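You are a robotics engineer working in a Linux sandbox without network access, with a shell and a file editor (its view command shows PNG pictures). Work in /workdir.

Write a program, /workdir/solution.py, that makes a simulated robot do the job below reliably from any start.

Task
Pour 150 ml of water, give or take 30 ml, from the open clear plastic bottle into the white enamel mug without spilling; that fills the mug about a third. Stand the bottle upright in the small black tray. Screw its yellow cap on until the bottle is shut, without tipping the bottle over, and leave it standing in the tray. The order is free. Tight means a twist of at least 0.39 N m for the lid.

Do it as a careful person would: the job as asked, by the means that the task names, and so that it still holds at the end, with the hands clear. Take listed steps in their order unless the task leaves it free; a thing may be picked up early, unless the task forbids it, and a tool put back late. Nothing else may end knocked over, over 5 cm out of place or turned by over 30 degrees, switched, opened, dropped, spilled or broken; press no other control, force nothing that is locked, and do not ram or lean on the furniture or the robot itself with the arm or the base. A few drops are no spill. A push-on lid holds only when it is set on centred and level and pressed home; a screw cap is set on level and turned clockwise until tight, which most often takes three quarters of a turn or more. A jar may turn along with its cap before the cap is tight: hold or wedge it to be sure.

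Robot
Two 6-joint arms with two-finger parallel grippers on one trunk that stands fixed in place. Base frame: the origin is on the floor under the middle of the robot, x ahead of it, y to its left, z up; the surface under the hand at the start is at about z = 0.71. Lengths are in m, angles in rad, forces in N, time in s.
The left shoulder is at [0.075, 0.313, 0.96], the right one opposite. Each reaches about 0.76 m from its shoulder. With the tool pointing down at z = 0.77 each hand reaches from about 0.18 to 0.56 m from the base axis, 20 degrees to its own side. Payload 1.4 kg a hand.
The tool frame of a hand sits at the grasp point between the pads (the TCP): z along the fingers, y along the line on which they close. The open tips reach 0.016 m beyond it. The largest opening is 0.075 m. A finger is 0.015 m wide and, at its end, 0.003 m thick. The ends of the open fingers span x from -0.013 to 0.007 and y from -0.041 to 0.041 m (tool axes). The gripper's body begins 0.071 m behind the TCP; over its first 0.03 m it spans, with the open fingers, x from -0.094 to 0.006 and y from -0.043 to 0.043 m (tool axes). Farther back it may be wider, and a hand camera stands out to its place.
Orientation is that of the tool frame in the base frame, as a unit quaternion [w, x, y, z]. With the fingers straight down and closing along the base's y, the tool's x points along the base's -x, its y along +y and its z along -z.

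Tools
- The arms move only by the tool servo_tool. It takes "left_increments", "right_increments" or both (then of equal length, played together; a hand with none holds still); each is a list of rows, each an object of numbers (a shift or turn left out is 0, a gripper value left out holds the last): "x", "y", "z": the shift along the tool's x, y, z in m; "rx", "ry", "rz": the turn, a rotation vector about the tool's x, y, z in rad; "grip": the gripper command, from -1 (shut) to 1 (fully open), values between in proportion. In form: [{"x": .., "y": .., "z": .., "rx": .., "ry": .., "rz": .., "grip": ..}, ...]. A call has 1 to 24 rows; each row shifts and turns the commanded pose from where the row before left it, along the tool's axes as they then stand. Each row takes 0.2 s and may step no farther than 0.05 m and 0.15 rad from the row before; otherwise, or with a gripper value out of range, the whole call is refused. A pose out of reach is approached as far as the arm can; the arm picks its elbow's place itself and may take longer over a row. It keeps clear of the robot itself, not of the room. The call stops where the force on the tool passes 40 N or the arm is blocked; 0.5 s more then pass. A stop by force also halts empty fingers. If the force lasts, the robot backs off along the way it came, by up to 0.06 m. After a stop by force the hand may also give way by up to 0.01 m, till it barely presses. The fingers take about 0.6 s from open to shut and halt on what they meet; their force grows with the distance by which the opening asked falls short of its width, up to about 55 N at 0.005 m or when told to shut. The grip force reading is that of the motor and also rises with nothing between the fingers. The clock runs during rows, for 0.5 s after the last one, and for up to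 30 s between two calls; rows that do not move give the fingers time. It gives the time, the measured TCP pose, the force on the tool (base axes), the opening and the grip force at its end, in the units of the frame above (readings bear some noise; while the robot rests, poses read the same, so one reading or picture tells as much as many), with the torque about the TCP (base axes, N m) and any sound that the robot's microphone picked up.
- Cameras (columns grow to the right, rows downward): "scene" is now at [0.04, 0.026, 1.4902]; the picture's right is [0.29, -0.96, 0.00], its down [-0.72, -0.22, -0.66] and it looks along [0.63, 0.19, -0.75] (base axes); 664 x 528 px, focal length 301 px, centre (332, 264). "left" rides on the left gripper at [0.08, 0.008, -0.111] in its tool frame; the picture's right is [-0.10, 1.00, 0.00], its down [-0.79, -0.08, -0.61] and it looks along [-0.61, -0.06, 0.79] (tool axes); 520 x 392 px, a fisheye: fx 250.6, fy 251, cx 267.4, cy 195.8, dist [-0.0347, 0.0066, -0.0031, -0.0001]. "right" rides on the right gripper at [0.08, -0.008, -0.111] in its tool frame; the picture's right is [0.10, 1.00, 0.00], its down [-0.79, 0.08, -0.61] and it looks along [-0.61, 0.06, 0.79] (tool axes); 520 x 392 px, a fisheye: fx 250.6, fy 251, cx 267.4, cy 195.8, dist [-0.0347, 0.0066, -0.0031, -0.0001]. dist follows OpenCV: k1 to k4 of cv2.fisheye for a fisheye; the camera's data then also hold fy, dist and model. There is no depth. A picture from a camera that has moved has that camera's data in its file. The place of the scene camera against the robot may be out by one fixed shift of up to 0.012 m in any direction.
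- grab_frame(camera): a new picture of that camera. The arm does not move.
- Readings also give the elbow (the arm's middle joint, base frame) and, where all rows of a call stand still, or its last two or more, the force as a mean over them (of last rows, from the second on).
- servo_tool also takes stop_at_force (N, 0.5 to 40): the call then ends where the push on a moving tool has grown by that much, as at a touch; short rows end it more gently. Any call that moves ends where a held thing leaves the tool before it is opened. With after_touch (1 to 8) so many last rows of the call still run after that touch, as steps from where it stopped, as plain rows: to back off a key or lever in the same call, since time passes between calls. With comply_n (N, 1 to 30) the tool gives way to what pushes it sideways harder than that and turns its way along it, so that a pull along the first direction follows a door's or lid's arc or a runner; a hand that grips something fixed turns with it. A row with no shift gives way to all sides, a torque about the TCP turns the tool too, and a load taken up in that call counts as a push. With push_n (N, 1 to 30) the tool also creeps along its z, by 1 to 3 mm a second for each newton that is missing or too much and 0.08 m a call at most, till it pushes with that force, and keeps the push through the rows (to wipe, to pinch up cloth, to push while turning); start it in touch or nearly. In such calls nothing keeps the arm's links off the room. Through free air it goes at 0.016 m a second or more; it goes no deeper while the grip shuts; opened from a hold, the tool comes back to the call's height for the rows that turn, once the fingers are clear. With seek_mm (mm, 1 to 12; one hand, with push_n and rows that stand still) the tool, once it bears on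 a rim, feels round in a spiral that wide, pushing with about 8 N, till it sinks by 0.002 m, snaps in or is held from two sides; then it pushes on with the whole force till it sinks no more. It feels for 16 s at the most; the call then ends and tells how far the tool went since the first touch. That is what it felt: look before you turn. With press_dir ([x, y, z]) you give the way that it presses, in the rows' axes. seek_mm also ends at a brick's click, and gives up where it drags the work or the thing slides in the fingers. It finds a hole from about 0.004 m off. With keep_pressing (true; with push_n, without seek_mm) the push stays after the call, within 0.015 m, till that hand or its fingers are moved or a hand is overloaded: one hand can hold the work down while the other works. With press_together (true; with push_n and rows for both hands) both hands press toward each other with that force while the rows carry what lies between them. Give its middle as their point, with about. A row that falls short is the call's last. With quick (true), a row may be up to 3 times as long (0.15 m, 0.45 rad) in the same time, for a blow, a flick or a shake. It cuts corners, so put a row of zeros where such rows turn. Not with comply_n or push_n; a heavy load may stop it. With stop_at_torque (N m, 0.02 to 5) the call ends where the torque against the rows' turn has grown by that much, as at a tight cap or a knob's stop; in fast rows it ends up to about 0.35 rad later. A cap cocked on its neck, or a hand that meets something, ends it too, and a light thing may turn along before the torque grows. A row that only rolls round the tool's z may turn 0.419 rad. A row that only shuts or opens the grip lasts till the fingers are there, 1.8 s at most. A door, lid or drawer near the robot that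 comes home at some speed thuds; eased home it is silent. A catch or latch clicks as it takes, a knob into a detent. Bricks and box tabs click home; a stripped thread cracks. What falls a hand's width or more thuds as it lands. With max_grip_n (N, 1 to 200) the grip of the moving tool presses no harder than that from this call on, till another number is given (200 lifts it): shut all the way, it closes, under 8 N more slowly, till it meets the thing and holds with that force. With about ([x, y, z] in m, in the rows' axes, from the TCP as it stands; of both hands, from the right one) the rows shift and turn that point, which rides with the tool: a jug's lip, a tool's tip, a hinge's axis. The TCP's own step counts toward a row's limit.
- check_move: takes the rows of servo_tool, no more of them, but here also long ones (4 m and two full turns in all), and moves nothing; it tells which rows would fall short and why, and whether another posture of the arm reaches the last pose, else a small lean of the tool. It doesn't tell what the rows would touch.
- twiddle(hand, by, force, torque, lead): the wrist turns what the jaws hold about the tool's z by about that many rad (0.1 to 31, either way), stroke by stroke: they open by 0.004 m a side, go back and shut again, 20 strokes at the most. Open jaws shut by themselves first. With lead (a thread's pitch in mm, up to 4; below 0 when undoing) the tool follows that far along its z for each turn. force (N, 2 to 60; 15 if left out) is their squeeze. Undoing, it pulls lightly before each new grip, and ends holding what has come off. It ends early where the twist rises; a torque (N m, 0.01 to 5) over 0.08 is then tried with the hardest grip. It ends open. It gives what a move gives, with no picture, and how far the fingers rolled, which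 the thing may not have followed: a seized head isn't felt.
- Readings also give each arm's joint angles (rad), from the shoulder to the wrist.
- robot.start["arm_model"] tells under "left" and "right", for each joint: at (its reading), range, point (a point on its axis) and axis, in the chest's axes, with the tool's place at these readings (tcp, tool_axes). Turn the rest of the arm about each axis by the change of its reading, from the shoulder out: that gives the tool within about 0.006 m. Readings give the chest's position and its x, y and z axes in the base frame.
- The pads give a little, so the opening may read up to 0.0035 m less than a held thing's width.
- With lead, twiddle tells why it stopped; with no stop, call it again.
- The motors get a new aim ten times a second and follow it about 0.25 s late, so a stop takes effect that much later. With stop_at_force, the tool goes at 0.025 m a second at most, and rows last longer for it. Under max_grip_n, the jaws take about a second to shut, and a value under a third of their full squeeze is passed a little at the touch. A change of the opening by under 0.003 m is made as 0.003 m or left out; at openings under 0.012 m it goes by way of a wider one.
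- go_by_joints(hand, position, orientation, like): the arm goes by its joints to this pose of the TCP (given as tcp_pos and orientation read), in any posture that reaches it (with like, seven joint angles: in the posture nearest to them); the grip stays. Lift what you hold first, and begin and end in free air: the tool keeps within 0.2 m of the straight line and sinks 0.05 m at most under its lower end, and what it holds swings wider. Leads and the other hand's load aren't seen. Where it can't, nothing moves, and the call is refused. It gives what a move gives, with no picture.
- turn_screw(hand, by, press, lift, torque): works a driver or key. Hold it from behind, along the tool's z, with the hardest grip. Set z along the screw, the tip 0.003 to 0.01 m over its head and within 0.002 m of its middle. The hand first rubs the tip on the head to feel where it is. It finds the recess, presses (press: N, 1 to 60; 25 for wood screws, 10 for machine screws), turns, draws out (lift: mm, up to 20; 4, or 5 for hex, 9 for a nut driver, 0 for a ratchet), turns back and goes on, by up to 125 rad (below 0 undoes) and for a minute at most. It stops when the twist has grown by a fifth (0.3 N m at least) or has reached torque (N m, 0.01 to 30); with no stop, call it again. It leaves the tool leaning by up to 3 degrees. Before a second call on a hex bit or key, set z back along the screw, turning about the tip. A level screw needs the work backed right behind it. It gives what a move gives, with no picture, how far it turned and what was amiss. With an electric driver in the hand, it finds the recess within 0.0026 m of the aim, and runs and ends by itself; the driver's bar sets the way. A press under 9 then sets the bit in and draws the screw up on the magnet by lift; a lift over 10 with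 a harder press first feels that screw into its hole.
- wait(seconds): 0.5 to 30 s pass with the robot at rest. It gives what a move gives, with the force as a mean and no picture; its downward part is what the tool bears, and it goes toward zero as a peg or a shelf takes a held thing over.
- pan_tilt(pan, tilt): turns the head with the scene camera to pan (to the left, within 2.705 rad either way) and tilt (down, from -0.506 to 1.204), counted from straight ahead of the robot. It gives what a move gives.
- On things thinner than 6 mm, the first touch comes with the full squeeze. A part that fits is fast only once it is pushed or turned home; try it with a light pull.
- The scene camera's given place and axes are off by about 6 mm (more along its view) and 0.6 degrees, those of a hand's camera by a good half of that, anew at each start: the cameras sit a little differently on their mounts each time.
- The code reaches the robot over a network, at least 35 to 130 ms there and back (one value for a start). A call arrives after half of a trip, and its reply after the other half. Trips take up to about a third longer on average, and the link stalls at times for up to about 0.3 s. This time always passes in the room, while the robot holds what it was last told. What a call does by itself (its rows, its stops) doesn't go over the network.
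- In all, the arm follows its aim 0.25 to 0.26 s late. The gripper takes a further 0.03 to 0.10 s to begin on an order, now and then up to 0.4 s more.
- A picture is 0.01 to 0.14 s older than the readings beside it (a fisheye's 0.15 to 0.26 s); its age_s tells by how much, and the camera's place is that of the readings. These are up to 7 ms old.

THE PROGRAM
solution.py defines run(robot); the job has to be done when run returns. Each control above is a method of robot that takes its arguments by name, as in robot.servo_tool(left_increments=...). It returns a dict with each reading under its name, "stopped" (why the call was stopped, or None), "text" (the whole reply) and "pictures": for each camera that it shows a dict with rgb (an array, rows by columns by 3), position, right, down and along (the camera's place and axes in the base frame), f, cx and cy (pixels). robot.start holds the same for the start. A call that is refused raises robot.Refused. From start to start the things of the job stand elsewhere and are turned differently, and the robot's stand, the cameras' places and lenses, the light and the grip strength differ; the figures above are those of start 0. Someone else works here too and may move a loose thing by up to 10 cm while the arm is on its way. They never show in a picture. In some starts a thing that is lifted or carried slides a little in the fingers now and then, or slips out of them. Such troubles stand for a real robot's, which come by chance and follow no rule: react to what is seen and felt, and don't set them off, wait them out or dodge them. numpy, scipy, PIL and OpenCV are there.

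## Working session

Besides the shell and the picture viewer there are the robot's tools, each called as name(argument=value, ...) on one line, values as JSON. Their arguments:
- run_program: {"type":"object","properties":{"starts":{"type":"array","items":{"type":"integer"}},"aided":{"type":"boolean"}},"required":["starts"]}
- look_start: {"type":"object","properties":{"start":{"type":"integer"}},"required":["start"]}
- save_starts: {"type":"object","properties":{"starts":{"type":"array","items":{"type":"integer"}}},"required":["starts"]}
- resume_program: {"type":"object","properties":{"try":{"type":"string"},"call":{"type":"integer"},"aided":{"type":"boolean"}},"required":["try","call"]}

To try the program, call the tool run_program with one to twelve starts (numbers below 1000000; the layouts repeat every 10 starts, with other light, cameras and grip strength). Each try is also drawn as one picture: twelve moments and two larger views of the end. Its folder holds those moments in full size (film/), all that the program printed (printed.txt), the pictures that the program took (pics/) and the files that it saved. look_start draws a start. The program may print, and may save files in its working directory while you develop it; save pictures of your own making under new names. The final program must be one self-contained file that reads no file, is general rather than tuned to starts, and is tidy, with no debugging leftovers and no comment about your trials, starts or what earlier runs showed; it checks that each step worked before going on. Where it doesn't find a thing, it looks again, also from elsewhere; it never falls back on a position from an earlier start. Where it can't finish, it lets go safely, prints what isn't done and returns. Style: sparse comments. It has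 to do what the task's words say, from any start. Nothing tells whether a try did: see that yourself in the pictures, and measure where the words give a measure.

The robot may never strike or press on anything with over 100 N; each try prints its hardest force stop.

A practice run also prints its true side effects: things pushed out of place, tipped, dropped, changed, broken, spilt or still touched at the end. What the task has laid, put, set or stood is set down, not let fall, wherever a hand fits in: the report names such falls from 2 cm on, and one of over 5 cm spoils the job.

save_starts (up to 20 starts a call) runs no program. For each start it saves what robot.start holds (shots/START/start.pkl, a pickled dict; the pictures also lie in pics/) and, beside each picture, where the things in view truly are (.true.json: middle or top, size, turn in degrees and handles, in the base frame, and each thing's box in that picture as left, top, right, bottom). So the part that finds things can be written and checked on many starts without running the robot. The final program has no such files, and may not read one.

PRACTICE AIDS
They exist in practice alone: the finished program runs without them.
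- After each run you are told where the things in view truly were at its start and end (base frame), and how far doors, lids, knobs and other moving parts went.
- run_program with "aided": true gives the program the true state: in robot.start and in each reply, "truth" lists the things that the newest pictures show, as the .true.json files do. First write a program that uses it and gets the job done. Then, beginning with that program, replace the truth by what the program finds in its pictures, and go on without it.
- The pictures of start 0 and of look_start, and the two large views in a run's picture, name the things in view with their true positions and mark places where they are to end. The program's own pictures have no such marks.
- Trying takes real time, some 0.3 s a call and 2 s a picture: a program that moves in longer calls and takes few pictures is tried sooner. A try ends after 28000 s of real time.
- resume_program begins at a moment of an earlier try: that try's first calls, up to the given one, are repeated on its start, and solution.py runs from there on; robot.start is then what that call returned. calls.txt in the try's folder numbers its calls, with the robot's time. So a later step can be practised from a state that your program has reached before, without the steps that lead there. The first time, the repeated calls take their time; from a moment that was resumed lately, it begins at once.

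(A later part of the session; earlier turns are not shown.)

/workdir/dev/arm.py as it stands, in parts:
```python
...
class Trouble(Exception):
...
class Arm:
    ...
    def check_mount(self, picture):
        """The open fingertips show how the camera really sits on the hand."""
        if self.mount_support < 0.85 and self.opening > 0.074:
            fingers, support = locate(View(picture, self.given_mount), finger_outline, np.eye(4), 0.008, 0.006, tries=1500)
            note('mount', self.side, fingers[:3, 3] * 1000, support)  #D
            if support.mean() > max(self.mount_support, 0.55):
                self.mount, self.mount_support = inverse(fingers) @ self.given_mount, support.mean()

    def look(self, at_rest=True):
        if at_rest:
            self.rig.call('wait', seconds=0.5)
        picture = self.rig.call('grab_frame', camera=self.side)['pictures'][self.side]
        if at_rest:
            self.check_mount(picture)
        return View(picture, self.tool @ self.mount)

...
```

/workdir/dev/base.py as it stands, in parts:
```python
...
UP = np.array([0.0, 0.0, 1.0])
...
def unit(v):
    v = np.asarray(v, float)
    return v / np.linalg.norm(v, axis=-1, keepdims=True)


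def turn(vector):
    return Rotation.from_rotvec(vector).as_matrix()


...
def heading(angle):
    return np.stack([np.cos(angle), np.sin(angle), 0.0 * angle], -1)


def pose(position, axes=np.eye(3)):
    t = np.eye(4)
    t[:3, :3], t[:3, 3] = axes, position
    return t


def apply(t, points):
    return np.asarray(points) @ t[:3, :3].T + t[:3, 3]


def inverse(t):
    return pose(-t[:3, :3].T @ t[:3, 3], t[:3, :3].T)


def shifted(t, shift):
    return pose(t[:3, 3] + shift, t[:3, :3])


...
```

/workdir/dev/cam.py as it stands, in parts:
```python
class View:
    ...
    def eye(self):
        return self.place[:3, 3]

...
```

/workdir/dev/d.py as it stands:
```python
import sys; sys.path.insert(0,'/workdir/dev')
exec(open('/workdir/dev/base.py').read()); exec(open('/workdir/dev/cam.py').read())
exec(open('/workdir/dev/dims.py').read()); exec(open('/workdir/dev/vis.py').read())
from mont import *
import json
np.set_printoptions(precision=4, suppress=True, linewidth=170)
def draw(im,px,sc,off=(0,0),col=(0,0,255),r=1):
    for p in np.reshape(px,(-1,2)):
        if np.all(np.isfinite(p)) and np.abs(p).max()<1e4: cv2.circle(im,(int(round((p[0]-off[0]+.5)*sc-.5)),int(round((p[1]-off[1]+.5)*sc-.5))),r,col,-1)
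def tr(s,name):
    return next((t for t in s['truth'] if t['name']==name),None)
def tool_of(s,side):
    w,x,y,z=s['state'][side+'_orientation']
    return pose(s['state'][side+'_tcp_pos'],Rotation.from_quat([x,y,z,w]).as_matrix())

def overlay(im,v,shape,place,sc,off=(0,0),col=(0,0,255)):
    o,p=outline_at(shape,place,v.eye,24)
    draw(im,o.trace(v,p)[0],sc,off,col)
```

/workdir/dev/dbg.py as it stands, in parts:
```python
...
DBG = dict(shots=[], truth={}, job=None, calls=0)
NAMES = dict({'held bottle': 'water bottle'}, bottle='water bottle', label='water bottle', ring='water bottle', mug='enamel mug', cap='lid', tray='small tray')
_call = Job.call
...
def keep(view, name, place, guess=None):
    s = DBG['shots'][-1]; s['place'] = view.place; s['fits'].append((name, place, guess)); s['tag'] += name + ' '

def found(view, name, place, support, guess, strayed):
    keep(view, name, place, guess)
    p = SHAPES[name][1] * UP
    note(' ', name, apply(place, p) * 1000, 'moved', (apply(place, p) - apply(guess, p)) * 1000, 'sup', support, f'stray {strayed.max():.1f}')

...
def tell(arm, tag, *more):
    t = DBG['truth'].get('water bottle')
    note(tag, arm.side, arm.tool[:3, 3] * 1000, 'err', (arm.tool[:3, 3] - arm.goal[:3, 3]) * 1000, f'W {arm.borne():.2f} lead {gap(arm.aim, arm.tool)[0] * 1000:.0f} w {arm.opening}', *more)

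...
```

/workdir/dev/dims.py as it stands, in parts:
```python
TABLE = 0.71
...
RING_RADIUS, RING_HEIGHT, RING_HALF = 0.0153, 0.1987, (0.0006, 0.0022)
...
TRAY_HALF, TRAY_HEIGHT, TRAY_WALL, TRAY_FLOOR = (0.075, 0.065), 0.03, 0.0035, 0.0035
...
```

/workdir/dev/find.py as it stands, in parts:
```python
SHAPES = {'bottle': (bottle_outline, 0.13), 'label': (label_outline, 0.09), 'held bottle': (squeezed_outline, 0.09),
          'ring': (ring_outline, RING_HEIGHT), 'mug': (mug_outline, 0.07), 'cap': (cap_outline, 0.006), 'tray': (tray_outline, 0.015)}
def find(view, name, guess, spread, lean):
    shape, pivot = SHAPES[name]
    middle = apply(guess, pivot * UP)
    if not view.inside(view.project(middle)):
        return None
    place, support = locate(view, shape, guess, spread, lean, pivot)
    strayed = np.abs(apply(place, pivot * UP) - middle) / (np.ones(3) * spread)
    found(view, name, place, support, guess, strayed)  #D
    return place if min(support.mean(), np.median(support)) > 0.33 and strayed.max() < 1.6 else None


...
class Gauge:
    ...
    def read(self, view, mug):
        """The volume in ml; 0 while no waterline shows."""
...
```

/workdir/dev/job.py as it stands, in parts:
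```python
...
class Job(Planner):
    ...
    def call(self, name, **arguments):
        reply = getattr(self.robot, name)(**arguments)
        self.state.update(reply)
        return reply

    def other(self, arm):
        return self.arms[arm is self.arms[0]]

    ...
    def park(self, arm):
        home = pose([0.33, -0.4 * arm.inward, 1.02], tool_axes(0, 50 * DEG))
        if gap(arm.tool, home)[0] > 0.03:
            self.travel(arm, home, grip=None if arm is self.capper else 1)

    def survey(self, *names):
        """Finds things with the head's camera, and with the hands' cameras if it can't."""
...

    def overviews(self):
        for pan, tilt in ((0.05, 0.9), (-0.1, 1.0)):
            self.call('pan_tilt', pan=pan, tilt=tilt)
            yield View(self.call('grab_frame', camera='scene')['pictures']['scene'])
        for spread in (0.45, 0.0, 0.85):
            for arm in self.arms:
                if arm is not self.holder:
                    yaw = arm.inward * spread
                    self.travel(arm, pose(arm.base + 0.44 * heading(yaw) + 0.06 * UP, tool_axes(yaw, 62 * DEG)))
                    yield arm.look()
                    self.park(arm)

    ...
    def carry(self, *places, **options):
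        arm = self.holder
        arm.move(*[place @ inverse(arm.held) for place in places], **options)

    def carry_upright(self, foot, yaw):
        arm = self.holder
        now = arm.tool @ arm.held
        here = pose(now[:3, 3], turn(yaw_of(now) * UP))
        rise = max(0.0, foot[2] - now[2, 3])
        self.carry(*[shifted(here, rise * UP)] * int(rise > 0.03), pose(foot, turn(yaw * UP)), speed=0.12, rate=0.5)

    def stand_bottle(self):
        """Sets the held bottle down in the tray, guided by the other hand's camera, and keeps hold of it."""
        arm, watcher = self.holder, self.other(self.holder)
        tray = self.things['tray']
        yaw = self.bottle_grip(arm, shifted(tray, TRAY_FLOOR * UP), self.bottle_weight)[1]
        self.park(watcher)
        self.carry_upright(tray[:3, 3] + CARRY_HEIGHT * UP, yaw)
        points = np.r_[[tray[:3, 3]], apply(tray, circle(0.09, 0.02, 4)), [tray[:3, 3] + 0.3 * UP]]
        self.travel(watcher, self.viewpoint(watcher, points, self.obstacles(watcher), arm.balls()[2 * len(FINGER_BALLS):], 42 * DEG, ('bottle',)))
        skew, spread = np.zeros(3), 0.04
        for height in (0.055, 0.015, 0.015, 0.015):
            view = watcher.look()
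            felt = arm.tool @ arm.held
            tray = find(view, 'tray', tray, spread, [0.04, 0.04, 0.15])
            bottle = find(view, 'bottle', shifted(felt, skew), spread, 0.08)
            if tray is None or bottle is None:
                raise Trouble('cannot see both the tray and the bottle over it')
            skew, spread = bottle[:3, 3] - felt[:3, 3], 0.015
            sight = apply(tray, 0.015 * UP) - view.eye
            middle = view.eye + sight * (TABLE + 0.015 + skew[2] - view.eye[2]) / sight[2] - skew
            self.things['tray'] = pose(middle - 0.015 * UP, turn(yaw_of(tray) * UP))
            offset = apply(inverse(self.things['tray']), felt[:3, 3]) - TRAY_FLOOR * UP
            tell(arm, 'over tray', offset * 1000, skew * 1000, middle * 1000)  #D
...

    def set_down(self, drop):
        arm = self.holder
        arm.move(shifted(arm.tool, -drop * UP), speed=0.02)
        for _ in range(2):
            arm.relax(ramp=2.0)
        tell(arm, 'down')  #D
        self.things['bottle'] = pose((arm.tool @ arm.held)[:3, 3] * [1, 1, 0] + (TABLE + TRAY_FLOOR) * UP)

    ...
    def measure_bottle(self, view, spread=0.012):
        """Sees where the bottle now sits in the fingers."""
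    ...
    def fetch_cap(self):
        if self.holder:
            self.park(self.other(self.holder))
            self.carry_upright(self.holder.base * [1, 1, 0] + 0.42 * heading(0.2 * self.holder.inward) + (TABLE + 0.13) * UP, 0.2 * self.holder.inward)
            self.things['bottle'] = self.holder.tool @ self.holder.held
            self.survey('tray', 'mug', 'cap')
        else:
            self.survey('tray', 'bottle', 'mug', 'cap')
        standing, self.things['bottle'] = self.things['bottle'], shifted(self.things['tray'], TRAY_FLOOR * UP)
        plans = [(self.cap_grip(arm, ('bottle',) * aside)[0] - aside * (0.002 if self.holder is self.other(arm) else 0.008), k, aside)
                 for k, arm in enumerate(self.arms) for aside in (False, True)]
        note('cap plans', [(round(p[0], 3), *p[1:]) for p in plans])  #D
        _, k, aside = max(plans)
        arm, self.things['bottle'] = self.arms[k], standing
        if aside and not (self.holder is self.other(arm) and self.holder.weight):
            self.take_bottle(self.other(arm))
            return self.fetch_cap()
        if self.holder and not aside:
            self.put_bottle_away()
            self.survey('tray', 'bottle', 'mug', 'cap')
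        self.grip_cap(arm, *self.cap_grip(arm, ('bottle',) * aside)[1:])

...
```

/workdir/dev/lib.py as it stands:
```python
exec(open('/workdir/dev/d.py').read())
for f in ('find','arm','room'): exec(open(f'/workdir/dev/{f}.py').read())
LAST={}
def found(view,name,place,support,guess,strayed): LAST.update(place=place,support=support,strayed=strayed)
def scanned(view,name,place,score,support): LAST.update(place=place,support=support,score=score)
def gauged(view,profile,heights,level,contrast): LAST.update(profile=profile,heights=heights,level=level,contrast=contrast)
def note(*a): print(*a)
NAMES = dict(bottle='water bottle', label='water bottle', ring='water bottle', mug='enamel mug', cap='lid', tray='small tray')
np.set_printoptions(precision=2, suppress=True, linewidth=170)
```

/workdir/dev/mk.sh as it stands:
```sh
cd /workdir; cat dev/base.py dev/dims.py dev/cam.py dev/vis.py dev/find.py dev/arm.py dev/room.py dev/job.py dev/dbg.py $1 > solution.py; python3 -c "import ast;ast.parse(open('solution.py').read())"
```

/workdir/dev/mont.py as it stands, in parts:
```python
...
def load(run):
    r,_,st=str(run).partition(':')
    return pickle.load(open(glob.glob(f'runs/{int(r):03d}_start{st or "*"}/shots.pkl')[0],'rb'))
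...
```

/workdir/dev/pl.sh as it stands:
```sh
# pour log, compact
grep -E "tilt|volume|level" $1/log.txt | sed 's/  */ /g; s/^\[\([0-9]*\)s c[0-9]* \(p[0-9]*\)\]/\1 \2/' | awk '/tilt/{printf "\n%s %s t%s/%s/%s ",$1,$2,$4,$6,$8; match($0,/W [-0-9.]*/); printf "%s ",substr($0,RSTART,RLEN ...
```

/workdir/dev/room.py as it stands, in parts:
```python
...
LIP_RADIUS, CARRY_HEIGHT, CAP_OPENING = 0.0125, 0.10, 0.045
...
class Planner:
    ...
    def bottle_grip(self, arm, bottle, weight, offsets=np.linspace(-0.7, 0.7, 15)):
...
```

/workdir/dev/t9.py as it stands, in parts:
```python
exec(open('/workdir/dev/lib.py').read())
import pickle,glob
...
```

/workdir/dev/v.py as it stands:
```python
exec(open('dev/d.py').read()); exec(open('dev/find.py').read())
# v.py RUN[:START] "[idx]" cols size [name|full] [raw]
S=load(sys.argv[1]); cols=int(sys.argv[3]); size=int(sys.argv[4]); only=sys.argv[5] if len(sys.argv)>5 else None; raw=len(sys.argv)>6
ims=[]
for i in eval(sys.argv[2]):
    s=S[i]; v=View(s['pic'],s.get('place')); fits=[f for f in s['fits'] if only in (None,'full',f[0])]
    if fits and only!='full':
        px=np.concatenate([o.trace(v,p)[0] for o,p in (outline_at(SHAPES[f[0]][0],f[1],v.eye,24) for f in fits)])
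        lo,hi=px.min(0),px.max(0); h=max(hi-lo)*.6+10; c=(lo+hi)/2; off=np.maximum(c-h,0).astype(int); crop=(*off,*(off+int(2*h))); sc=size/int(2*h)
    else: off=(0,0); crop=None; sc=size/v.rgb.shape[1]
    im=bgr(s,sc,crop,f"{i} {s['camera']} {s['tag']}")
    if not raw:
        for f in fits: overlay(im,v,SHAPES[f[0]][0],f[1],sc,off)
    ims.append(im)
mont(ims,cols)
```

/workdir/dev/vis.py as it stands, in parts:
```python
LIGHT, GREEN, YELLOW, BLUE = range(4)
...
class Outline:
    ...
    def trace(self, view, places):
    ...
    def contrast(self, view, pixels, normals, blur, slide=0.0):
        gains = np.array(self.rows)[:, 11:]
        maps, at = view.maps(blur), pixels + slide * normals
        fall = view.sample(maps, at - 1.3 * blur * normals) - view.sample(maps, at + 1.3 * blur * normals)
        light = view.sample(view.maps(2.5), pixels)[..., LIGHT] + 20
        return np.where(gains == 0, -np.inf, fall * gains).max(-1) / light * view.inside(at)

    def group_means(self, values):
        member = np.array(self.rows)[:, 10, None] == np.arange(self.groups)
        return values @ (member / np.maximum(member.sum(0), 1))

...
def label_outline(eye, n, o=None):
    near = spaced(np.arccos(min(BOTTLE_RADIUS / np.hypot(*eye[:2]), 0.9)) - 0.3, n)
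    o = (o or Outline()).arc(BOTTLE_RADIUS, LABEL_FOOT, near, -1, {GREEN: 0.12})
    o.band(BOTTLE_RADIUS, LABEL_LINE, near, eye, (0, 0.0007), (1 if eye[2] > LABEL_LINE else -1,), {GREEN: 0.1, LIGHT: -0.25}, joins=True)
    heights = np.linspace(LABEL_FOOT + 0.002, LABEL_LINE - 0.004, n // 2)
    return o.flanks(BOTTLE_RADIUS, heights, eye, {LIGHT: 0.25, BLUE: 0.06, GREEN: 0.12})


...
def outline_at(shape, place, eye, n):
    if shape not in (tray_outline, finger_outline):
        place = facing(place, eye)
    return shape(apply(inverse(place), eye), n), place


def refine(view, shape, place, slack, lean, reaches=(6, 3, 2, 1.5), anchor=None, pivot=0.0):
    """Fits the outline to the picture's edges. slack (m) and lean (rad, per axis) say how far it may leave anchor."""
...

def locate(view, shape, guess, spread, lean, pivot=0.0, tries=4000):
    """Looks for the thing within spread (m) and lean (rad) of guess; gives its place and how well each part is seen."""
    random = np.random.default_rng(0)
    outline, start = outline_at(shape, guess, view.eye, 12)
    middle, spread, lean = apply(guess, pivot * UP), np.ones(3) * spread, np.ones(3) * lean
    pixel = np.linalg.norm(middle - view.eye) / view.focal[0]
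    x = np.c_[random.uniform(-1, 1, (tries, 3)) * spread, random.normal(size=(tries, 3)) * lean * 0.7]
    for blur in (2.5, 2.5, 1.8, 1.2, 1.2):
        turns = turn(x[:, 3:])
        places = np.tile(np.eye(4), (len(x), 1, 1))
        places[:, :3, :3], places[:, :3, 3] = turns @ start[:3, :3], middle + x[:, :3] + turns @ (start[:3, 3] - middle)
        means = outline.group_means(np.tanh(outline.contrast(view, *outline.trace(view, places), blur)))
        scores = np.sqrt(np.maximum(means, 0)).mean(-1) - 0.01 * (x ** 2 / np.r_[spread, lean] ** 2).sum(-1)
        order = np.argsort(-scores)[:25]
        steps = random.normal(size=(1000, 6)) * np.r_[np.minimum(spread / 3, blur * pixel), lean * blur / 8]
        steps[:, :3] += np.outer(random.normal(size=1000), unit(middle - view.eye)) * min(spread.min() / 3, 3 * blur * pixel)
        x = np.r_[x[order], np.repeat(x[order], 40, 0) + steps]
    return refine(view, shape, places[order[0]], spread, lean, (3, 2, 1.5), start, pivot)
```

View /workdir/dev/m0.png

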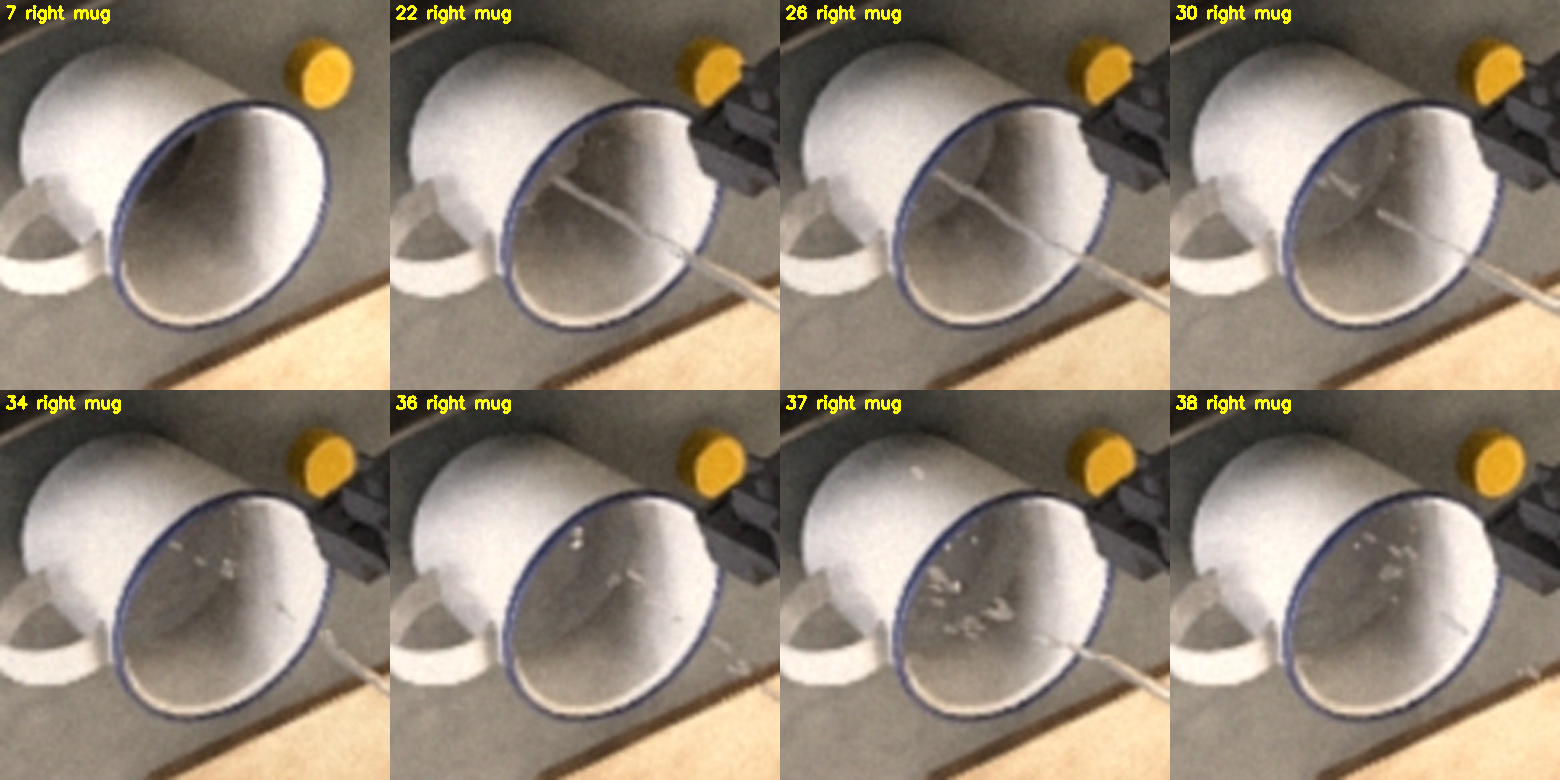

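```bash
cd /workdir; python3 dev/v.py 021 "[41,42]" 2 780 full
```

```text
(no output)
```

View /workdir/dev/m0.png

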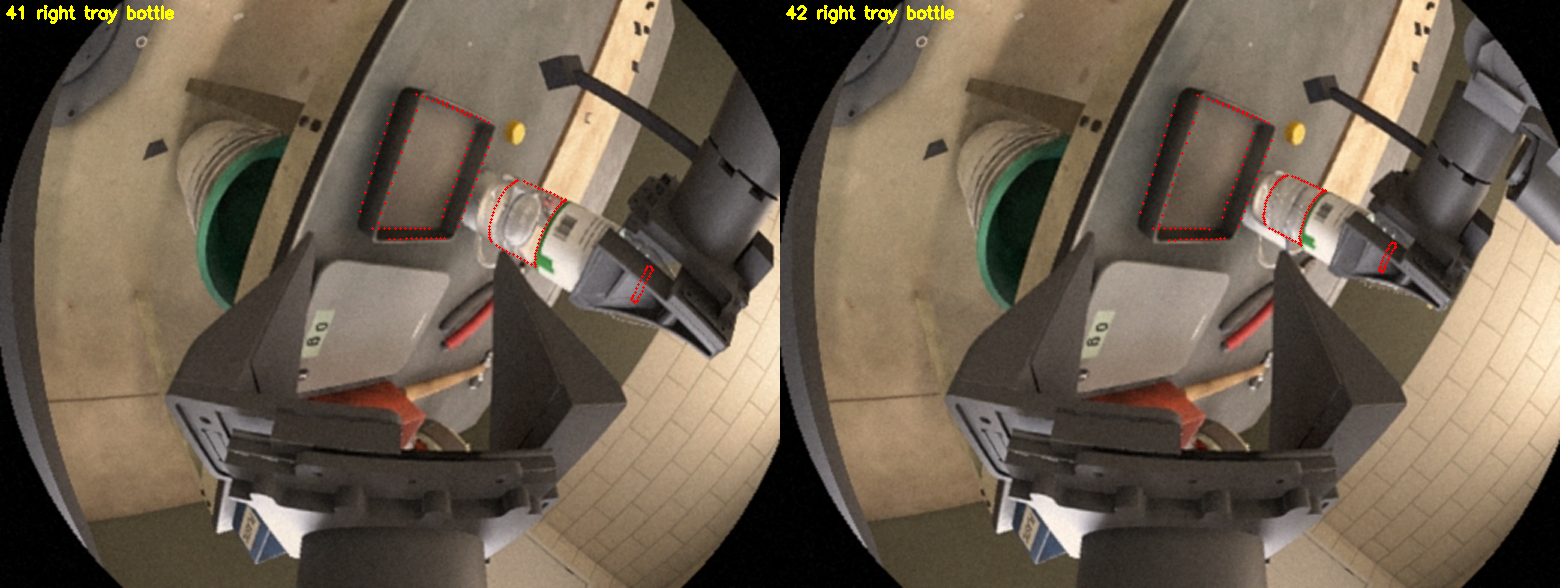

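```bash
cd /workdir; python3 - <<'E'
s=open('dev/vis.py').read()
s=s.replace("{GREEN: 0.1, LIGHT: -0.25}, joins=True)","{GREEN: 0.1, LIGHT: -0.25})")
a=s.index("def locate(")
s=s[:a]+'''def locate(view, shape, guess, spread, lean, pivot=0.0):
    """Looks for the thing within spread (m) and lean (rad) of guess; gives its place and how well each part is seen."""
    random = np.random.default_rng(0)
    outline, start = outline_at(shape, guess, view.eye, 12)
    middle, spread, lean = apply(guess, pivot * UP), np.ones(3) * spread, np.ones(3) * lean
    pixel, sight = np.linalg.norm(middle - view.eye) / view.focal[0], unit(middle - view.eye)

    def rate(x, blur):
        turns = turn(x[:, 3:])
        places = np.tile(np.eye(4), (len(x), 1, 1))
        places[:, :3, :3], places[:, :3, 3] = turns @ start[:3, :3], middle + x[:, :3] + turns @ (start[:3, 3] - middle)
        means = outline.group_means(np.tanh(outline.contrast(view, *outline.trace(view, places), blur)))
        return np.sqrt(np.maximum(means, 0)).mean(-1) - 0.01 * (x ** 2 / np.r_[spread, lean] ** 2).sum(-1), places

    wide = spread.max() > 15 * pixel
    blurs, tries, count = ((3.5, 3.5, 2.5, 1.8, 1.2, 1.2), 5000, 14) if wide else ((2.5, 2.5, 1.8, 1.2, 1.2), 1200, 7)
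    x = np.c_[random.uniform(-1, 1, (tries, 3)) * spread, random.normal(size=(tries, 3)) * lean * 0.6]
    scores, seeds = rate(x, blurs[0])[0], []
    for _ in range(count):
        seeds.append(x[scores.argmax()])
        scores = scores - (np.linalg.norm(np.cross(x[:, :3] - seeds[-1][:3], sight), axis=1) < blurs[0] * pixel)
    x = np.array(seeds)
    for blur in blurs[1:]:
        steps = random.normal(size=(80, 6)) * np.r_[np.minimum(spread / 3, 0.6 * blur * pixel), lean * blur / 8]
        steps[:, :3] += np.outer(random.normal(size=80), sight) * min(spread.min() / 3, 3 * blur * pixel)
        x = (x[:, None] + steps * np.linspace(0, 1.3, 80)[:, None]).reshape(-1, 6)
        scores, places = rate(x, blur)
        x = x[scores.reshape(count, 80).argmax(1) + 80 * np.arange(count)]
    return refine(view, shape, places[scores.argmax()], spread, lean, (3, 2, 1.5), start, pivot)
'''
open('dev/vis.py','w').write(s)
s=open('dev/arm.py').read()
s=s.replace(", 0.008, 0.006, tries=1500)",", 0.008, 0.006)")
open('dev/arm.py','w').write(s)
s=open('dev/job.py').read()
s=s.replace("bottle = find(view, 'bottle', shifted(felt, skew), spread, 0.08)","bottle = find(view, 'label', shifted(felt, skew), spread, 0.05)")
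open('dev/job.py','w').write(s)
s=open('dev/find.py').read()
s=s.replace("    found(view, name, place, support, guess, strayed)  #D","    found(view, name, place, support, guess, strayed, spread, lean)  #D")
open('dev/find.py','w').write(s)
s=open('dev/dbg.py').read()
s=s.replace("def found(view, name, place, support, guess, strayed):\n    keep(view, name, place, guess)","def found(view, name, place, support, guess, strayed, spread, lean):\n    keep(view, name, place, guess); DBG['shots'][-1].setdefault('args', []).append((name, guess, spread, lean, place, support))")
open('dev/dbg.py','w').write(s)
s=open('dev/lib.py').read()
s=s.replace("def found(view,name,place,support,guess,strayed):","def found(view,name,place,support,guess,strayed,*a):").replace("NAMES = dict(","NAMES = dict({'held bottle':'water bottle'},")
open('dev/lib.py','w').write(s)
E
cat > dev/t16.py <<'E'
exec(open('/workdir/dev/lib.py').read())
for run,idx in ((21,(1,2,3,4,5,6,41,42)),(20,(46,47))):
  S=load(run)
  for i in idx:
    s=S[i]; v=View(s['pic'],s.get('place'))
    for name,place,guess in s['fits']:
        if i>40 and name=='bottle': name='label'
        for spread in (.04,.015):
            t0=time.time(); r=find(v,name,guess if spread>.02 else place,spread,[.04,.04,.15] if name=='tray' else .05); P=SHAPES[name][1]*UP
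            print(run,i,name,spread,(apply(LAST['place'],P)-apply(place,P))*1000,LAST['support'],r is not None,f'{time.time()-t0:.2f}s',end=' | ')
        print()
E
python3 dev/t16.py
```

```text
21 1 bottle 0.04 [ 0. -0.  0.] [0.47 0.81 1.   0.96] True 0.39s | 21 1 bottle 0.015 [-0.02 -0.02 -0.01] [0.47 0.81 1.   0.96] True 0.15s | 
21 2 bottle 0.04 [0.05 0.01 0.04] [0.45 0.66 0.83 0.66] True 0.38s | 21 2 bottle 0.015 [0.05 0.01 0.05] [0.45 0.66 0.83 0.66] True 0.34s | 
21 3 label 0.04 [-0.13 -0.   -0.14] [0.68 0.95 0.65] True 0.29s | 21 3 label 0.015 [-0.23 -0.   -0.25] [0.68 0.95 0.65] True 0.27s | 
21 4 mug 0.04 [-0.02 -0.02  0.02] [0.77 0.98 0.74] True 0.33s | 21 4 mug 0.015 [ 0.03  0.02 -0.03] [0.77 0.98 0.74] True 0.13s | 
21 5 held bottle 0.04 [ 0.01 -0.01  0.01] [0.9  0.95 0.75] True 0.27s | 21 5 held bottle 0.015 [-0. -0.  0.] [0.9  0.95 0.74] True 0.25s | 
21 5 mug 0.04 [ 0.01 -0.01 -0.01] [0.91 0.92 0.3 ] True 0.31s | 21 5 mug 0.015 [-0.01  0.    0.  ] [0.91 0.92 0.3 ] True 0.32s | 
21 6 held bottle 0.04 [ 0.01 -0.01  0.  ] [0.76 0.96 0.76] True 0.24s | 21 6 held bottle 0.015 [ 0.01 -0.01  0.  ] [0.76 0.96 0.76] True 0.23s | 
21 6 mug 0.04 [ 0.01 -0.02 -0.  ] [0.94 0.92 0.56] True 0.34s | 21 6 mug 0.015 [-0.01  0.01  0.01] [0.94 0.92 0.56] True 0.31s | 
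21 41 tray 0.04 [ 0.1   0.06 -0.11] [0.5  0.81 0.93 0.8 ] True 0.78s | 21 41 tray 0.015 [ 0.63  0.24 -0.68] [0.51 0.88 0.9  0.8 ] True 0.31s | 
21 41 label 0.04 [28.78  2.44 37.53] [0.99 0.74 0.15] True 0.31s | 21 41 label 0.015 [ 0.33  0.   -0.21] [0.   1.   0.64] True 0.12s | 
21 42 tray 0.04 [-0.   -0.01 -0.01] [0.37 0.56 0.91 0.66] True 0.43s | 21 42 tray 0.015 [-0.04 -0.01  0.04] [0.37 0.56 0.91 0.66] True 0.24s | 
21 42 label 0.04 [42.31  4.61 29.31] [0.78 0.68 0.49] True 0.31s | 21 42 label 0.015 [ 1.6   0.02 -0.73] [0.   1.   0.28] False 0.12s | 
20 46 tray 0.04 [ 0.24  0.11 -0.2 ] [0.58 0.98 0.46 0.85] True 0.34s | 20 46 tray 0.015 [ 0.6   0.22 -0.49] [0.58 0.98 0.46 0.85] True 0.14s | 
20 46 label 0.04 [ 9.23  3.64 -4.36] [0.4  0.51 0.8 ] True 0.32s | 20 46 label 0.015 [ 8.49  3.39 -4.03] [0.4  0.47 0.79] True 0.16s | 
20 47 tray 0.04 [ 0.13  0.05 -0.1 ] [0.53 0.99 0.23 0.23] True 0.33s | 20 47 tray 0.015 [ 0.22  0.01 -0.11] [0.53 0.99 0.24 0.23] True 0.15s | 
20 47 label 0.04 [ 51.29  14.45 -27.52] [0.69 0.5  0.43] True 0.32s | 20 47 label 0.015 [ 28.15   7.91 -14.99] [0.61 0.42 0.49] False 0.17s | 
```

```bash
cd /workdir; python3 - <<'E'
s=open('dev/job.py').read()
a=s.index("    def stand_bottle(self):"); b=s.index("    def set_down(self")
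s=s[:a]+'''    def hold_aside(self):
        arm = self.holder
        yaw = 0.2 * arm.inward
        self.park(self.other(arm))
        self.carry_upright(arm.base * [1, 1, 0] + 0.42 * heading(yaw) + (TABLE + 0.13) * UP, yaw)
        self.things['bottle'] = arm.tool @ arm.held

    def stand_bottle(self):
        """Sets the held bottle down in the tray, guided by the head's camera, and keeps hold of it."""
        arm = self.holder
        self.hold_aside()
        self.measure_bottle(arm.look())
        self.survey('tray', 'mug')
        tray, skew = self.things['tray'], np.zeros(3)
        yaw = self.bottle_grip(arm, shifted(tray, TRAY_FLOOR * UP), self.bottle_weight)[1]
        self.carry_upright(tray[:3, 3] + CARRY_HEIGHT * UP, yaw)
        for height in (0.05, 0.015, 0.015, 0.015):
            view, felt = self.head_view(), arm.tool @ arm.held
            ring = find(view, 'ring', shifted(felt, skew), [0.035, 0.035, 0.001], 0.01)
            if ring is None or find(view, 'tray', tray, [0.008, 0.008, 0.001], 0.005) is None:
                raise Trouble('cannot see the bottle over the tray')
            skew = (apply(ring, RING_HEIGHT * UP) - apply(felt, RING_HEIGHT * UP)) * [1, 1, 0]
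            offset = apply(inverse(tray), felt[:3, 3] + skew) - TRAY_FLOOR * UP
            tell(arm, 'over tray', offset * 1000, skew * 1000)  #D
            if np.abs(offset[:2]).max() < 0.008 and offset[2] < 0.025:
                break
            goal = apply(tray, (TRAY_FLOOR + height) * UP) - skew
            self.carry(pose(goal * [1, 1, 0] + max(goal[2], felt[2, 3] - 0.02) * UP, turn(yaw * UP)), pose(goal, turn(yaw * UP)), speed=0.06)
        if np.abs(offset[:2]).max() > 0.02:
            raise Trouble('the bottle is not over the middle of the tray')
        self.set_down(offset[2])

'''+s[b:]
s=s.replace('''            yield View(self.call('grab_frame', camera='scene')['pictures']['scene'])
''','''            yield self.head_view()
''')
s=s.replace('''    def overviews(self):''','''    def head_view(self):
        return View(self.call('grab_frame', camera='scene')['pictures']['scene'])

    def overviews(self):''')
s=s.replace('''            self.park(self.other(self.holder))
            self.carry_upright(self.holder.base * [1, 1, 0] + 0.42 * heading(0.2 * self.holder.inward) + (TABLE + 0.13) * UP, 0.2 * self.holder.inward)
            self.things['bottle'] = self.holder.tool @ self.holder.held
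''','''            self.hold_aside()
''')
open('dev/job.py','w').write(s)
s=open('dev/dbg.py').read()
s=s.replace("w {arm.opening}', *more)","w {arm.opening}', *more, t and ('true', t['centre'], t['tilt']))")
open('dev/dbg.py','w').write(s)
E
sh dev/mk.sh
```

```text
(no output)
```

run_program(starts=[0], aided=true)

```text
start 0: the program ran to its end; ended at 307 s after 259 calls; force stops 0; side effects: none; picture: runs/022_start0/film.png
truly, at the start (base frame, m): water bottle middle [0.539, 0.193, 0.816], turned -158.0 degrees; enamel mug middle [0.624, -0.088, 0.75], turned -89.0 degrees; small tray middle [0.489, -0.07, 0.725], turned 99.0 degrees; scrap scale tare button middle [0.429, -0.32, 0.729], slid to -0.0 (shut 0.0, open 0.002); scrap scale middle [0.515, -0.265, 0.719], turned -90.0 degrees; finished copper bundle middle [0.5, -0.46, 0.737], turned -105.0 degrees; copper bin middle [0.52, -0.455, 0.752], turned -90.0 degrees; finished copper bundle middle [0.585, -0.45, 0.737], turned -80.0 degrees; copper wire ball middle [0.421, 0.487, 0.728], turned -62.0 degrees; plain winding frame middle [0.5, 0.581, 0.791], turned -53.0 degrees; plastic bin middle [0.52, -0.625, 0.752], turned -90.0 degrees; nearly stripped stator middle [0.533, 0.606, 0.791], turned -53.0 degrees; pliers handle middle [0.769, -0.212, 0.721], turned to 0.0 degrees (shut 0.0, open 32.0); copper wire middle [0.557, 0.544, 0.771]; terminal winding frame middle [0.566, 0.631, 0.792], turned -53.0 degrees; lid middle [0.62, 0.03, 0.716], turned -90.0 degrees
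truly, at the end (base frame, m): water bottle middle [0.482, -0.074, 0.82], turned 132.0 degrees; enamel mug middle [0.624, -0.088, 0.75], turned -89.0 degrees; small tray middle [0.489, -0.072, 0.725], turned 99.0 degrees; scrap scale tare button middle [0.429, -0.32, 0.729], slid to -0.0 (shut 0.0, open 0.002); copper wire ball middle [0.421, 0.487, 0.728], turned -62.0 degrees; finished copper bundle middle [0.5, -0.46, 0.737], turned -105.0 degrees; copper bin middle [0.52, -0.455, 0.752], turned -90.0 degrees; plain winding frame middle [0.5, 0.581, 0.791], turned -53.0 degrees; lid middle [0.482, -0.074, 0.924], turned 61.0 degrees; copper wire middle [0.557, 0.544, 0.771]; nearly stripped stator middle [0.533, 0.606, 0.791], turned -53.0 degrees; scrap scale middle [0.515, -0.265, 0.719], turned -90.0 degrees; finished copper bundle middle [0.585, -0.45, 0.737], turned -80.0 degrees; terminal winding frame middle [0.566, 0.631, 0.792], turned -53.0 degrees; plastic bin middle [0.52, -0.625, 0.752], turned -90.0 degrees
truly, parts that move: scrap scale tare button slides from 0 (shut) to 2 (open) mm: -0 at the start, -0 to -0 on the way, -0 at the end; pliers handle turns from 0 (shut) to 32 (open) degrees: 0 at the start, 0 to 0 on the way, 0 at the end
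```

```bash
cd /workdir; sh dev/pl.sh runs/022_start0 | tail -22; sed -n '/final volume/,$p' runs/022_start0/log.txt | sed 's/  */ /g' | cut -c1-170
```

```text
67 p20 t79.3/79.2/78 W 3.32 L14.5 c0.008 V0 step
68 p21 t79.9/80.1/79 W 3.83 L16.5 c0.015 V0 step
69 p22 t80.6/80.2/79 W 3.27 L19.5 c0.014 V0 step
70 p23 t81.2/82.1/81 W 3.44 L4.5 c0.021 V0 step
71 p24 t81.8/81.4/80 W 3.31 L8.0 c0.026 V0 step
72 p25 t82.4/82.0/81 W 3.49 L8.5 c0.042 V27 step
73 p26 t82.9/82.8/82 W 3.54 L11.0 c0.068 V39 step
74 p27 t83.5/83.8/83 W 2.77 L12.0 c0.086 V44 step
75 p28 t84.0/84.1/83 W 3.22 L15.0 c0.093 V58 step
76 p29 t84.5/84.4/83 W 3.08 L16.5 c0.080 V66 step
77 p30 t85.0/84.6/83 W 2.62 L17.0 c0.088 V68 step
78 p31 t85.6/85.5/84 W 2.60 L20.0 c0.074 V82 step
79 p32 t85.9/86.5/85 W 2.83 L21.5 c0.067 V90 step
80 p33 t86.4/86.5/85 W 2.97 L25.0 c0.065 V107 step
80 p34 t86.6/86.3/85 W 2.61 L26.5 c0.062 V114 step
82 p35 t86.8/86.8/86 W 2.96 L26.0 c0.060 V112 step
82 p36 t87.2/87.0/86 W 3.11 L29.5 c0.063 V129 step
83 p37 t87.3/87.7/86 W 2.05 L31.5 c0.052 V138 step
84 p38 t87.4/87.0/86 W 2.39 L31.5 c0.055 V138 step
85 p39 t87.6/87.5/86 W 2.58 L32.5 c0.051 V143 step
86 p40 t87.7/87.7/86 W 2.77 L33.5 c0.045 V148 step
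89 p41 t75.7/75.7/75 W 2.06 L37.5 c0.058 Vvolume 167.39946609523003
[89s c102 p41] final volume 167.39946609523003
[102s c107 p42] scan tray [486.58 -70.18] score 0.33 [0.38 0.96 1. 0.99] err [-2.42 -0.18]
[102s c107 p42] scan mug [623.85 -73.21] score 0.48 [0.65 0.5 0.91] err [-0.15 14.79]
[102s c107 p42] scan cap [618.33 30.5 ] score 0.74 [0.83 0.93 0.74] err [-1.67 0.5 ]
[102s c107 p42] cap plans [(np.float64(0.024), 0, False), (np.float64(0.016), 0, True), (np.float64(0.004), 1, False), (np.float64(0.002), 1, True)]
[108s c110 p43] held bottle [469.44 215.85 927.79] moved [ 0.41 -0.41 0.62] sup [0.55 1. 0.72] stray 0.1
[110s c112 p44] scan tray [486.59 -70.15] score 0.32 [0.4 0.96 1. 1. ] err [-2.41 -0.15]
[110s c112 p44] scan mug [623.84 -73.2 ] score 0.48 [0.65 0.52 0.91] err [-0.16 14.8 ]
[116s c114 p45] ring [ 483.93 -69.05 1010.44] moved [-1.11 1.61 0.04] sup [0.69] stray 0.0
[116s c114 p45] tray [487.13 -70.16 724.83] moved [ 0.54 -0. -0.17] sup [0.42 0.95 1. 0.51] stray 0.2
[116s c114 p45] over tray left [487.8 -73.7 919.2] err [-1.1 -0.98 1.73] W 2.13 lead 24 w 0.06 [ 0.39 1.62 98.2 ] [-1.11 1.61 0. ] ('true', [0.482, -0.07, 0.917], 1)
[118s c116 p46] ring [485.96 -71.21 960.98] moved [-1.38 -1.04 0.03] sup [0.65] stray 0.0
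[118s c116 p46] tray [487.62 -70.2 724.86] moved [ 1.03 -0.05 -0.14] sup [0.47 0.94 1. 0.11] stray 0.1
[118s c116 p46] over tray left [490.6 -73.5 869.7] err [ 0.59 0.83 -1.27] W 2.57 lead 21 w 0.0602 [ 0.92 0.86 48.76] [-2.49 0.57 0. ] ('true', [0.484, -0.071, 0.868], 0)
[119s c118 p47] ring [485.13 -70.28 927.26] moved [-1.18 -0.56 0.02] sup [0.58] stray 0.0
[119s c118 p47] tray [487.62 -70.21 724.86] moved [ 1.03 -0.06 -0.14] sup [0.51 0.95 1. 0.1 ] stray 0.1
[119s c118 p47] over tray left [490.5 -72.8 836. ] err [-0.89 0.49 0.03] W 2.82 lead 28 w 0.06 [ 0.49 2.7 15.05] [-3.66 0.01 0. ] ('true', [0.483, -0.071, 0.835], 1)
[124s c121 p47] down left [489.7 -75.3 820.9] err [-0.4 -0.9 -0.6] W -0.09 lead 3 w 0.0602 ('true', [0.483, -0.071, 0.835], 1)
[137s c129 p48] scan tray [486.79 -70.17] score 0.26 [0.36 1. 1. 0.45] err [-2.21 -0.17]
[137s c129 p48] scan bottle [488.62 -74.57] score 0.45 [0.86 0. 0.83 1. ] err [ 4.62 -2.57]
[137s c129 p48] scan mug [623.63 -73.17] score 0.33 [0.52 0.46 0.51] err [-0.37 14.83]
[137s c129 p48] scan cap [618.28 30.38] score 0.74 [0.8 0.91 0.75] None None
[149s c132 p49] cap [622.57 18.44 712.73] moved [ 4.29 -11.94 -3.27] sup [1. 1. 1.] stray 0.3
[152s c135 p50] cap [621.21 24.58 715.66] moved [-1.36 6.27 2.92] sup [0.91 0.94 0.92] stray 0.5
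[158s c142 p51] cap [621.54 25.94 715.52] moved [ 0.32 1.45 -0.14] sup [0.75 0.93 0.47] stray 0.2
[160s c146 p52] cap [621.87 26.11 716.53] moved [0.31 0.3 1.01] sup [0.57 0.77 0.22] stray 0.1
[164s c149 p52] cap gripped left [619.5 28.9 729.9] err [ 0.06 -2.66 0.49] W -0.61 lead 2 w 0.0303 ('true', [0.484, -0.072, 0.82], 0)
[167s c152 p53] cap [584.15 104.63 799.98] moved [-1.92 3.54 2.23] sup [0.83 0.78 0. ] stray 0.4
[173s c155 p54] scan tray [486.75 -70.18] score 0.25 [0.36 1. 1. 0.44] err [-2.25 -0.18]
[173s c155 p54] scan bottle [488.6 -74.57] score 0.45 [0.86 0. 0.83 1. ] err [ 4.6 -2.57]
[173s c155 p54] scan mug [623.78 -73.14] score 0.33 [0.52 0.46 0.5 ] err [-0.22 14.86]
[173s c155 p54] screwing 0.04297369060172863 53.51009205124446 -11.152568743766988 59.99999999999999
[186s c159 p55] bottle [479.79 -72.53 852.15] moved [-8.81 2.04 8.65] sup [0.8 1. 1. 0.83] stray 0.2
[189s c162 p56] bottle [479.49 -70.61 853.61] moved [-0.3 1.92 1.46] sup [0.72 1. 0.96 0.9 ] stray 0.1
[193s c166 p57] label [479.38 -68.47 812.35] moved [-0.95 1.17 -1.28] sup [0.99 1. 0.83] stray 0.1
[196s c170 p58] label [479.45 -68.61 812.56] moved [ 0.07 -0.15 0.21] sup [0.96 1. 0.87] stray 0.0
[197s c171 p58] gripped right [481. -64.9 831.1] err [-0.56 0.7 0.66] W 0.07 lead 0 w 0.0593 ('true', [0.484, -0.072, 0.82], 0)
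[204s c174 p59] cap [367.94 -52.61 983.57] moved [-0.45 -0.07 -0.19] sup [0.98 0.92 0.28] stray 0.1
[204s c174 p59] bottle [479.95 -71.82 840.94] moved [ 0.8 -2.56 -11.62] sup [0.87 0.61 0. 0.19] stray 0.3
[207s c177 p60] cap [483.55 -69.68 956.9 ] moved [-0.11 -0.03 0.07] sup [0.97 0.87 0.29] stray 0.1
[207s c177 p60] ring [486.7 -67.82 911.84] moved [3.99 3.69 2.26] sup [0.99] stray 0.5
[207s c177 p60] seat [4.45 2.98] h 237.6 z 967.7 ('true', array([2.56, 2.54]), 238, 1, 0)
[211s c181 p61] cap [487.2 -68.05 932.59] moved [ 0.05 0.02 -0.1 ] sup [0.98 0.82 0.23] stray 0.0
[211s c181 p61] ring [488.46 -68.51 912.15] moved [ 1.86 -0.68 0.31] sup [0.93] stray 0.2
[211s c181 p61] seat [2.12 0.01] h 213.1 z 943.5 ('true', array([-0.98, -0.19]), 213, 1, 0)
[215s c185 p62] cap [489.56 -67.1 936.09] moved [-0.12 0.04 0.1 ] sup [0.98 0.88 0.22] stray 0.1
[215s c185 p62] ring [487.66 -68.12 912.3 ] moved [ 1.05 -0.29 0.46] sup [0.94] stray 0.1
[215s c185 p62] seat [-0.71 -1.11] h 216.5 z 946.9 ('true', array([-2.75, -1.56]), 216, 1, 0)
[219s c189 p63] cap [488.7 -68.35 936.7 ] moved [-0.03 -0. 0.02] sup [0.97 0.87 0.22] stray 0.0
[219s c189 p63] ring [487.78 -68.1 912.25] moved [ 1.18 -0.27 0.41] sup [0.94] stray 0.1
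[219s c189 p63] seat [0.04 0.36] h 217.2 z 947.5 ('true', array([-1.96, -0.39]), 217, 1, 0)
[223s c193 p64] cap [486.05 -68.27 925.54] moved [-0.01 0.1 0.04] sup [0.98 0.84 0.75] stray 0.0
[223s c193 p64] ring [487.16 -69.57 912.28] moved [ 0.55 -1.74 0.44] sup [0.91] stray 0.2
[223s c193 p64] seat [ 1.85 -0.97] h 205.9 z 936.3 ('true', array([ 0.19, -0.98]), 206, 1, 0)
[223s c193 p64] screw 0 T 0.07 ex 0.00 hold 0.0 w 0.0303 z 936.3
[224s c194 p64] screw 10 T 0.09 ex 0.00 hold 0.0 w 0.0303 z 937.0
[225s c195 p64] screw 20 T 0.11 ex 0.00 hold 0.02 w 0.0303 z 936.9
[226s c196 p64] screw 30 T 0.03 ex -0.06 hold -0.06 w 0.0303 z 937.6
[227s c197 p64] screw 40 T 0.14 ex 0.06 hold 0.04 w 0.0303 z 937.6
[238s c206 p64] screw 50 T 0.11 ex 0.02 hold -0.01 w 0.0306 z 934.8
[239s c207 p64] screw 60 T 0.11 ex 0.01 hold -0.04 w 0.0306 z 934.8
[240s c208 p64] screw 70 T 0.09 ex -0.02 hold -0.03 w 0.0306 z 934.9
[241s c209 p64] screw 80 T 0.11 ex 0.01 hold 0.0 w 0.0306 z 935.3
[242s c210 p64] screw 90 T 0.12 ex 0.01 hold -0.02 w 0.0306 z 935.3
[243s c211 p64] screw 100 T 0.11 ex 0.00 hold -0.04 w 0.0306 z 935.5
[253s c218 p64] screw 110 T 0.11 ex 0.00 hold -0.04 w 0.0304 z 935.9
[254s c219 p64] screw 120 T 0.13 ex 0.02 hold -0.01 w 0.0304 z 935.8
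[254s c220 p64] screw 130 T 0.12 ex 0.01 hold -0.09 w 0.0304 z 936.6
[255s c221 p64] screw 140 T 0.08 ex -0.03 hold -0.03 w 0.0304 z 936.1
[256s c222 p64] screw 150 T 0.14 ex 0.03 hold 0.04 w 0.0304 z 936.7
[257s c223 p64] screw 160 T 0.13 ex 0.02 hold -0.01 w 0.0304 z 936.8
[267s c229 p64] screw 170 T 0.13 ex 0.02 hold 0.0 w 0.0303 z 939.2
[268s c230 p64] screw 180 T 0.09 ex -0.02 hold -0.03 w 0.0303 z 939.2
[269s c231 p64] screw 191 T 0.09 ex -0.02 hold -0.03 w 0.0303 z 939.3
[270s c232 p64] screw 201 T 0.12 ex 0.01 hold -0.04 w 0.0303 z 939.2
[271s c233 p64] screw 211 T 0.15 ex 0.04 hold -0.03 w 0.0303 z 939.7
[272s c234 p64] screw 221 T 0.14 ex 0.03 hold 0.04 w 0.0303 z 940.0
[283s c243 p64] screw 231 T 0.27 ex 0.16 hold -0.14 w 0.0306 z 936.4
[284s c244 p64] screw 234 T 0.28 ex 0.17 hold -0.19 w 0.0306 z 936.3
[284s c245 p64] screw 237 T 0.36 ex 0.25 hold -0.28 w 0.0306 z 936.3
[285s c246 p64] screw 241 T 0.49 ex 0.38 hold -0.27 w 0.0306 z 936.9
[286s c247 p64] screw 244 T 0.61 ex 0.50 hold -0.33 w 0.0306 z 936.7
[286s c248 p64] screw 248 T 0.62 ex 0.51 hold -0.47 w 0.0306 z 936.8
```

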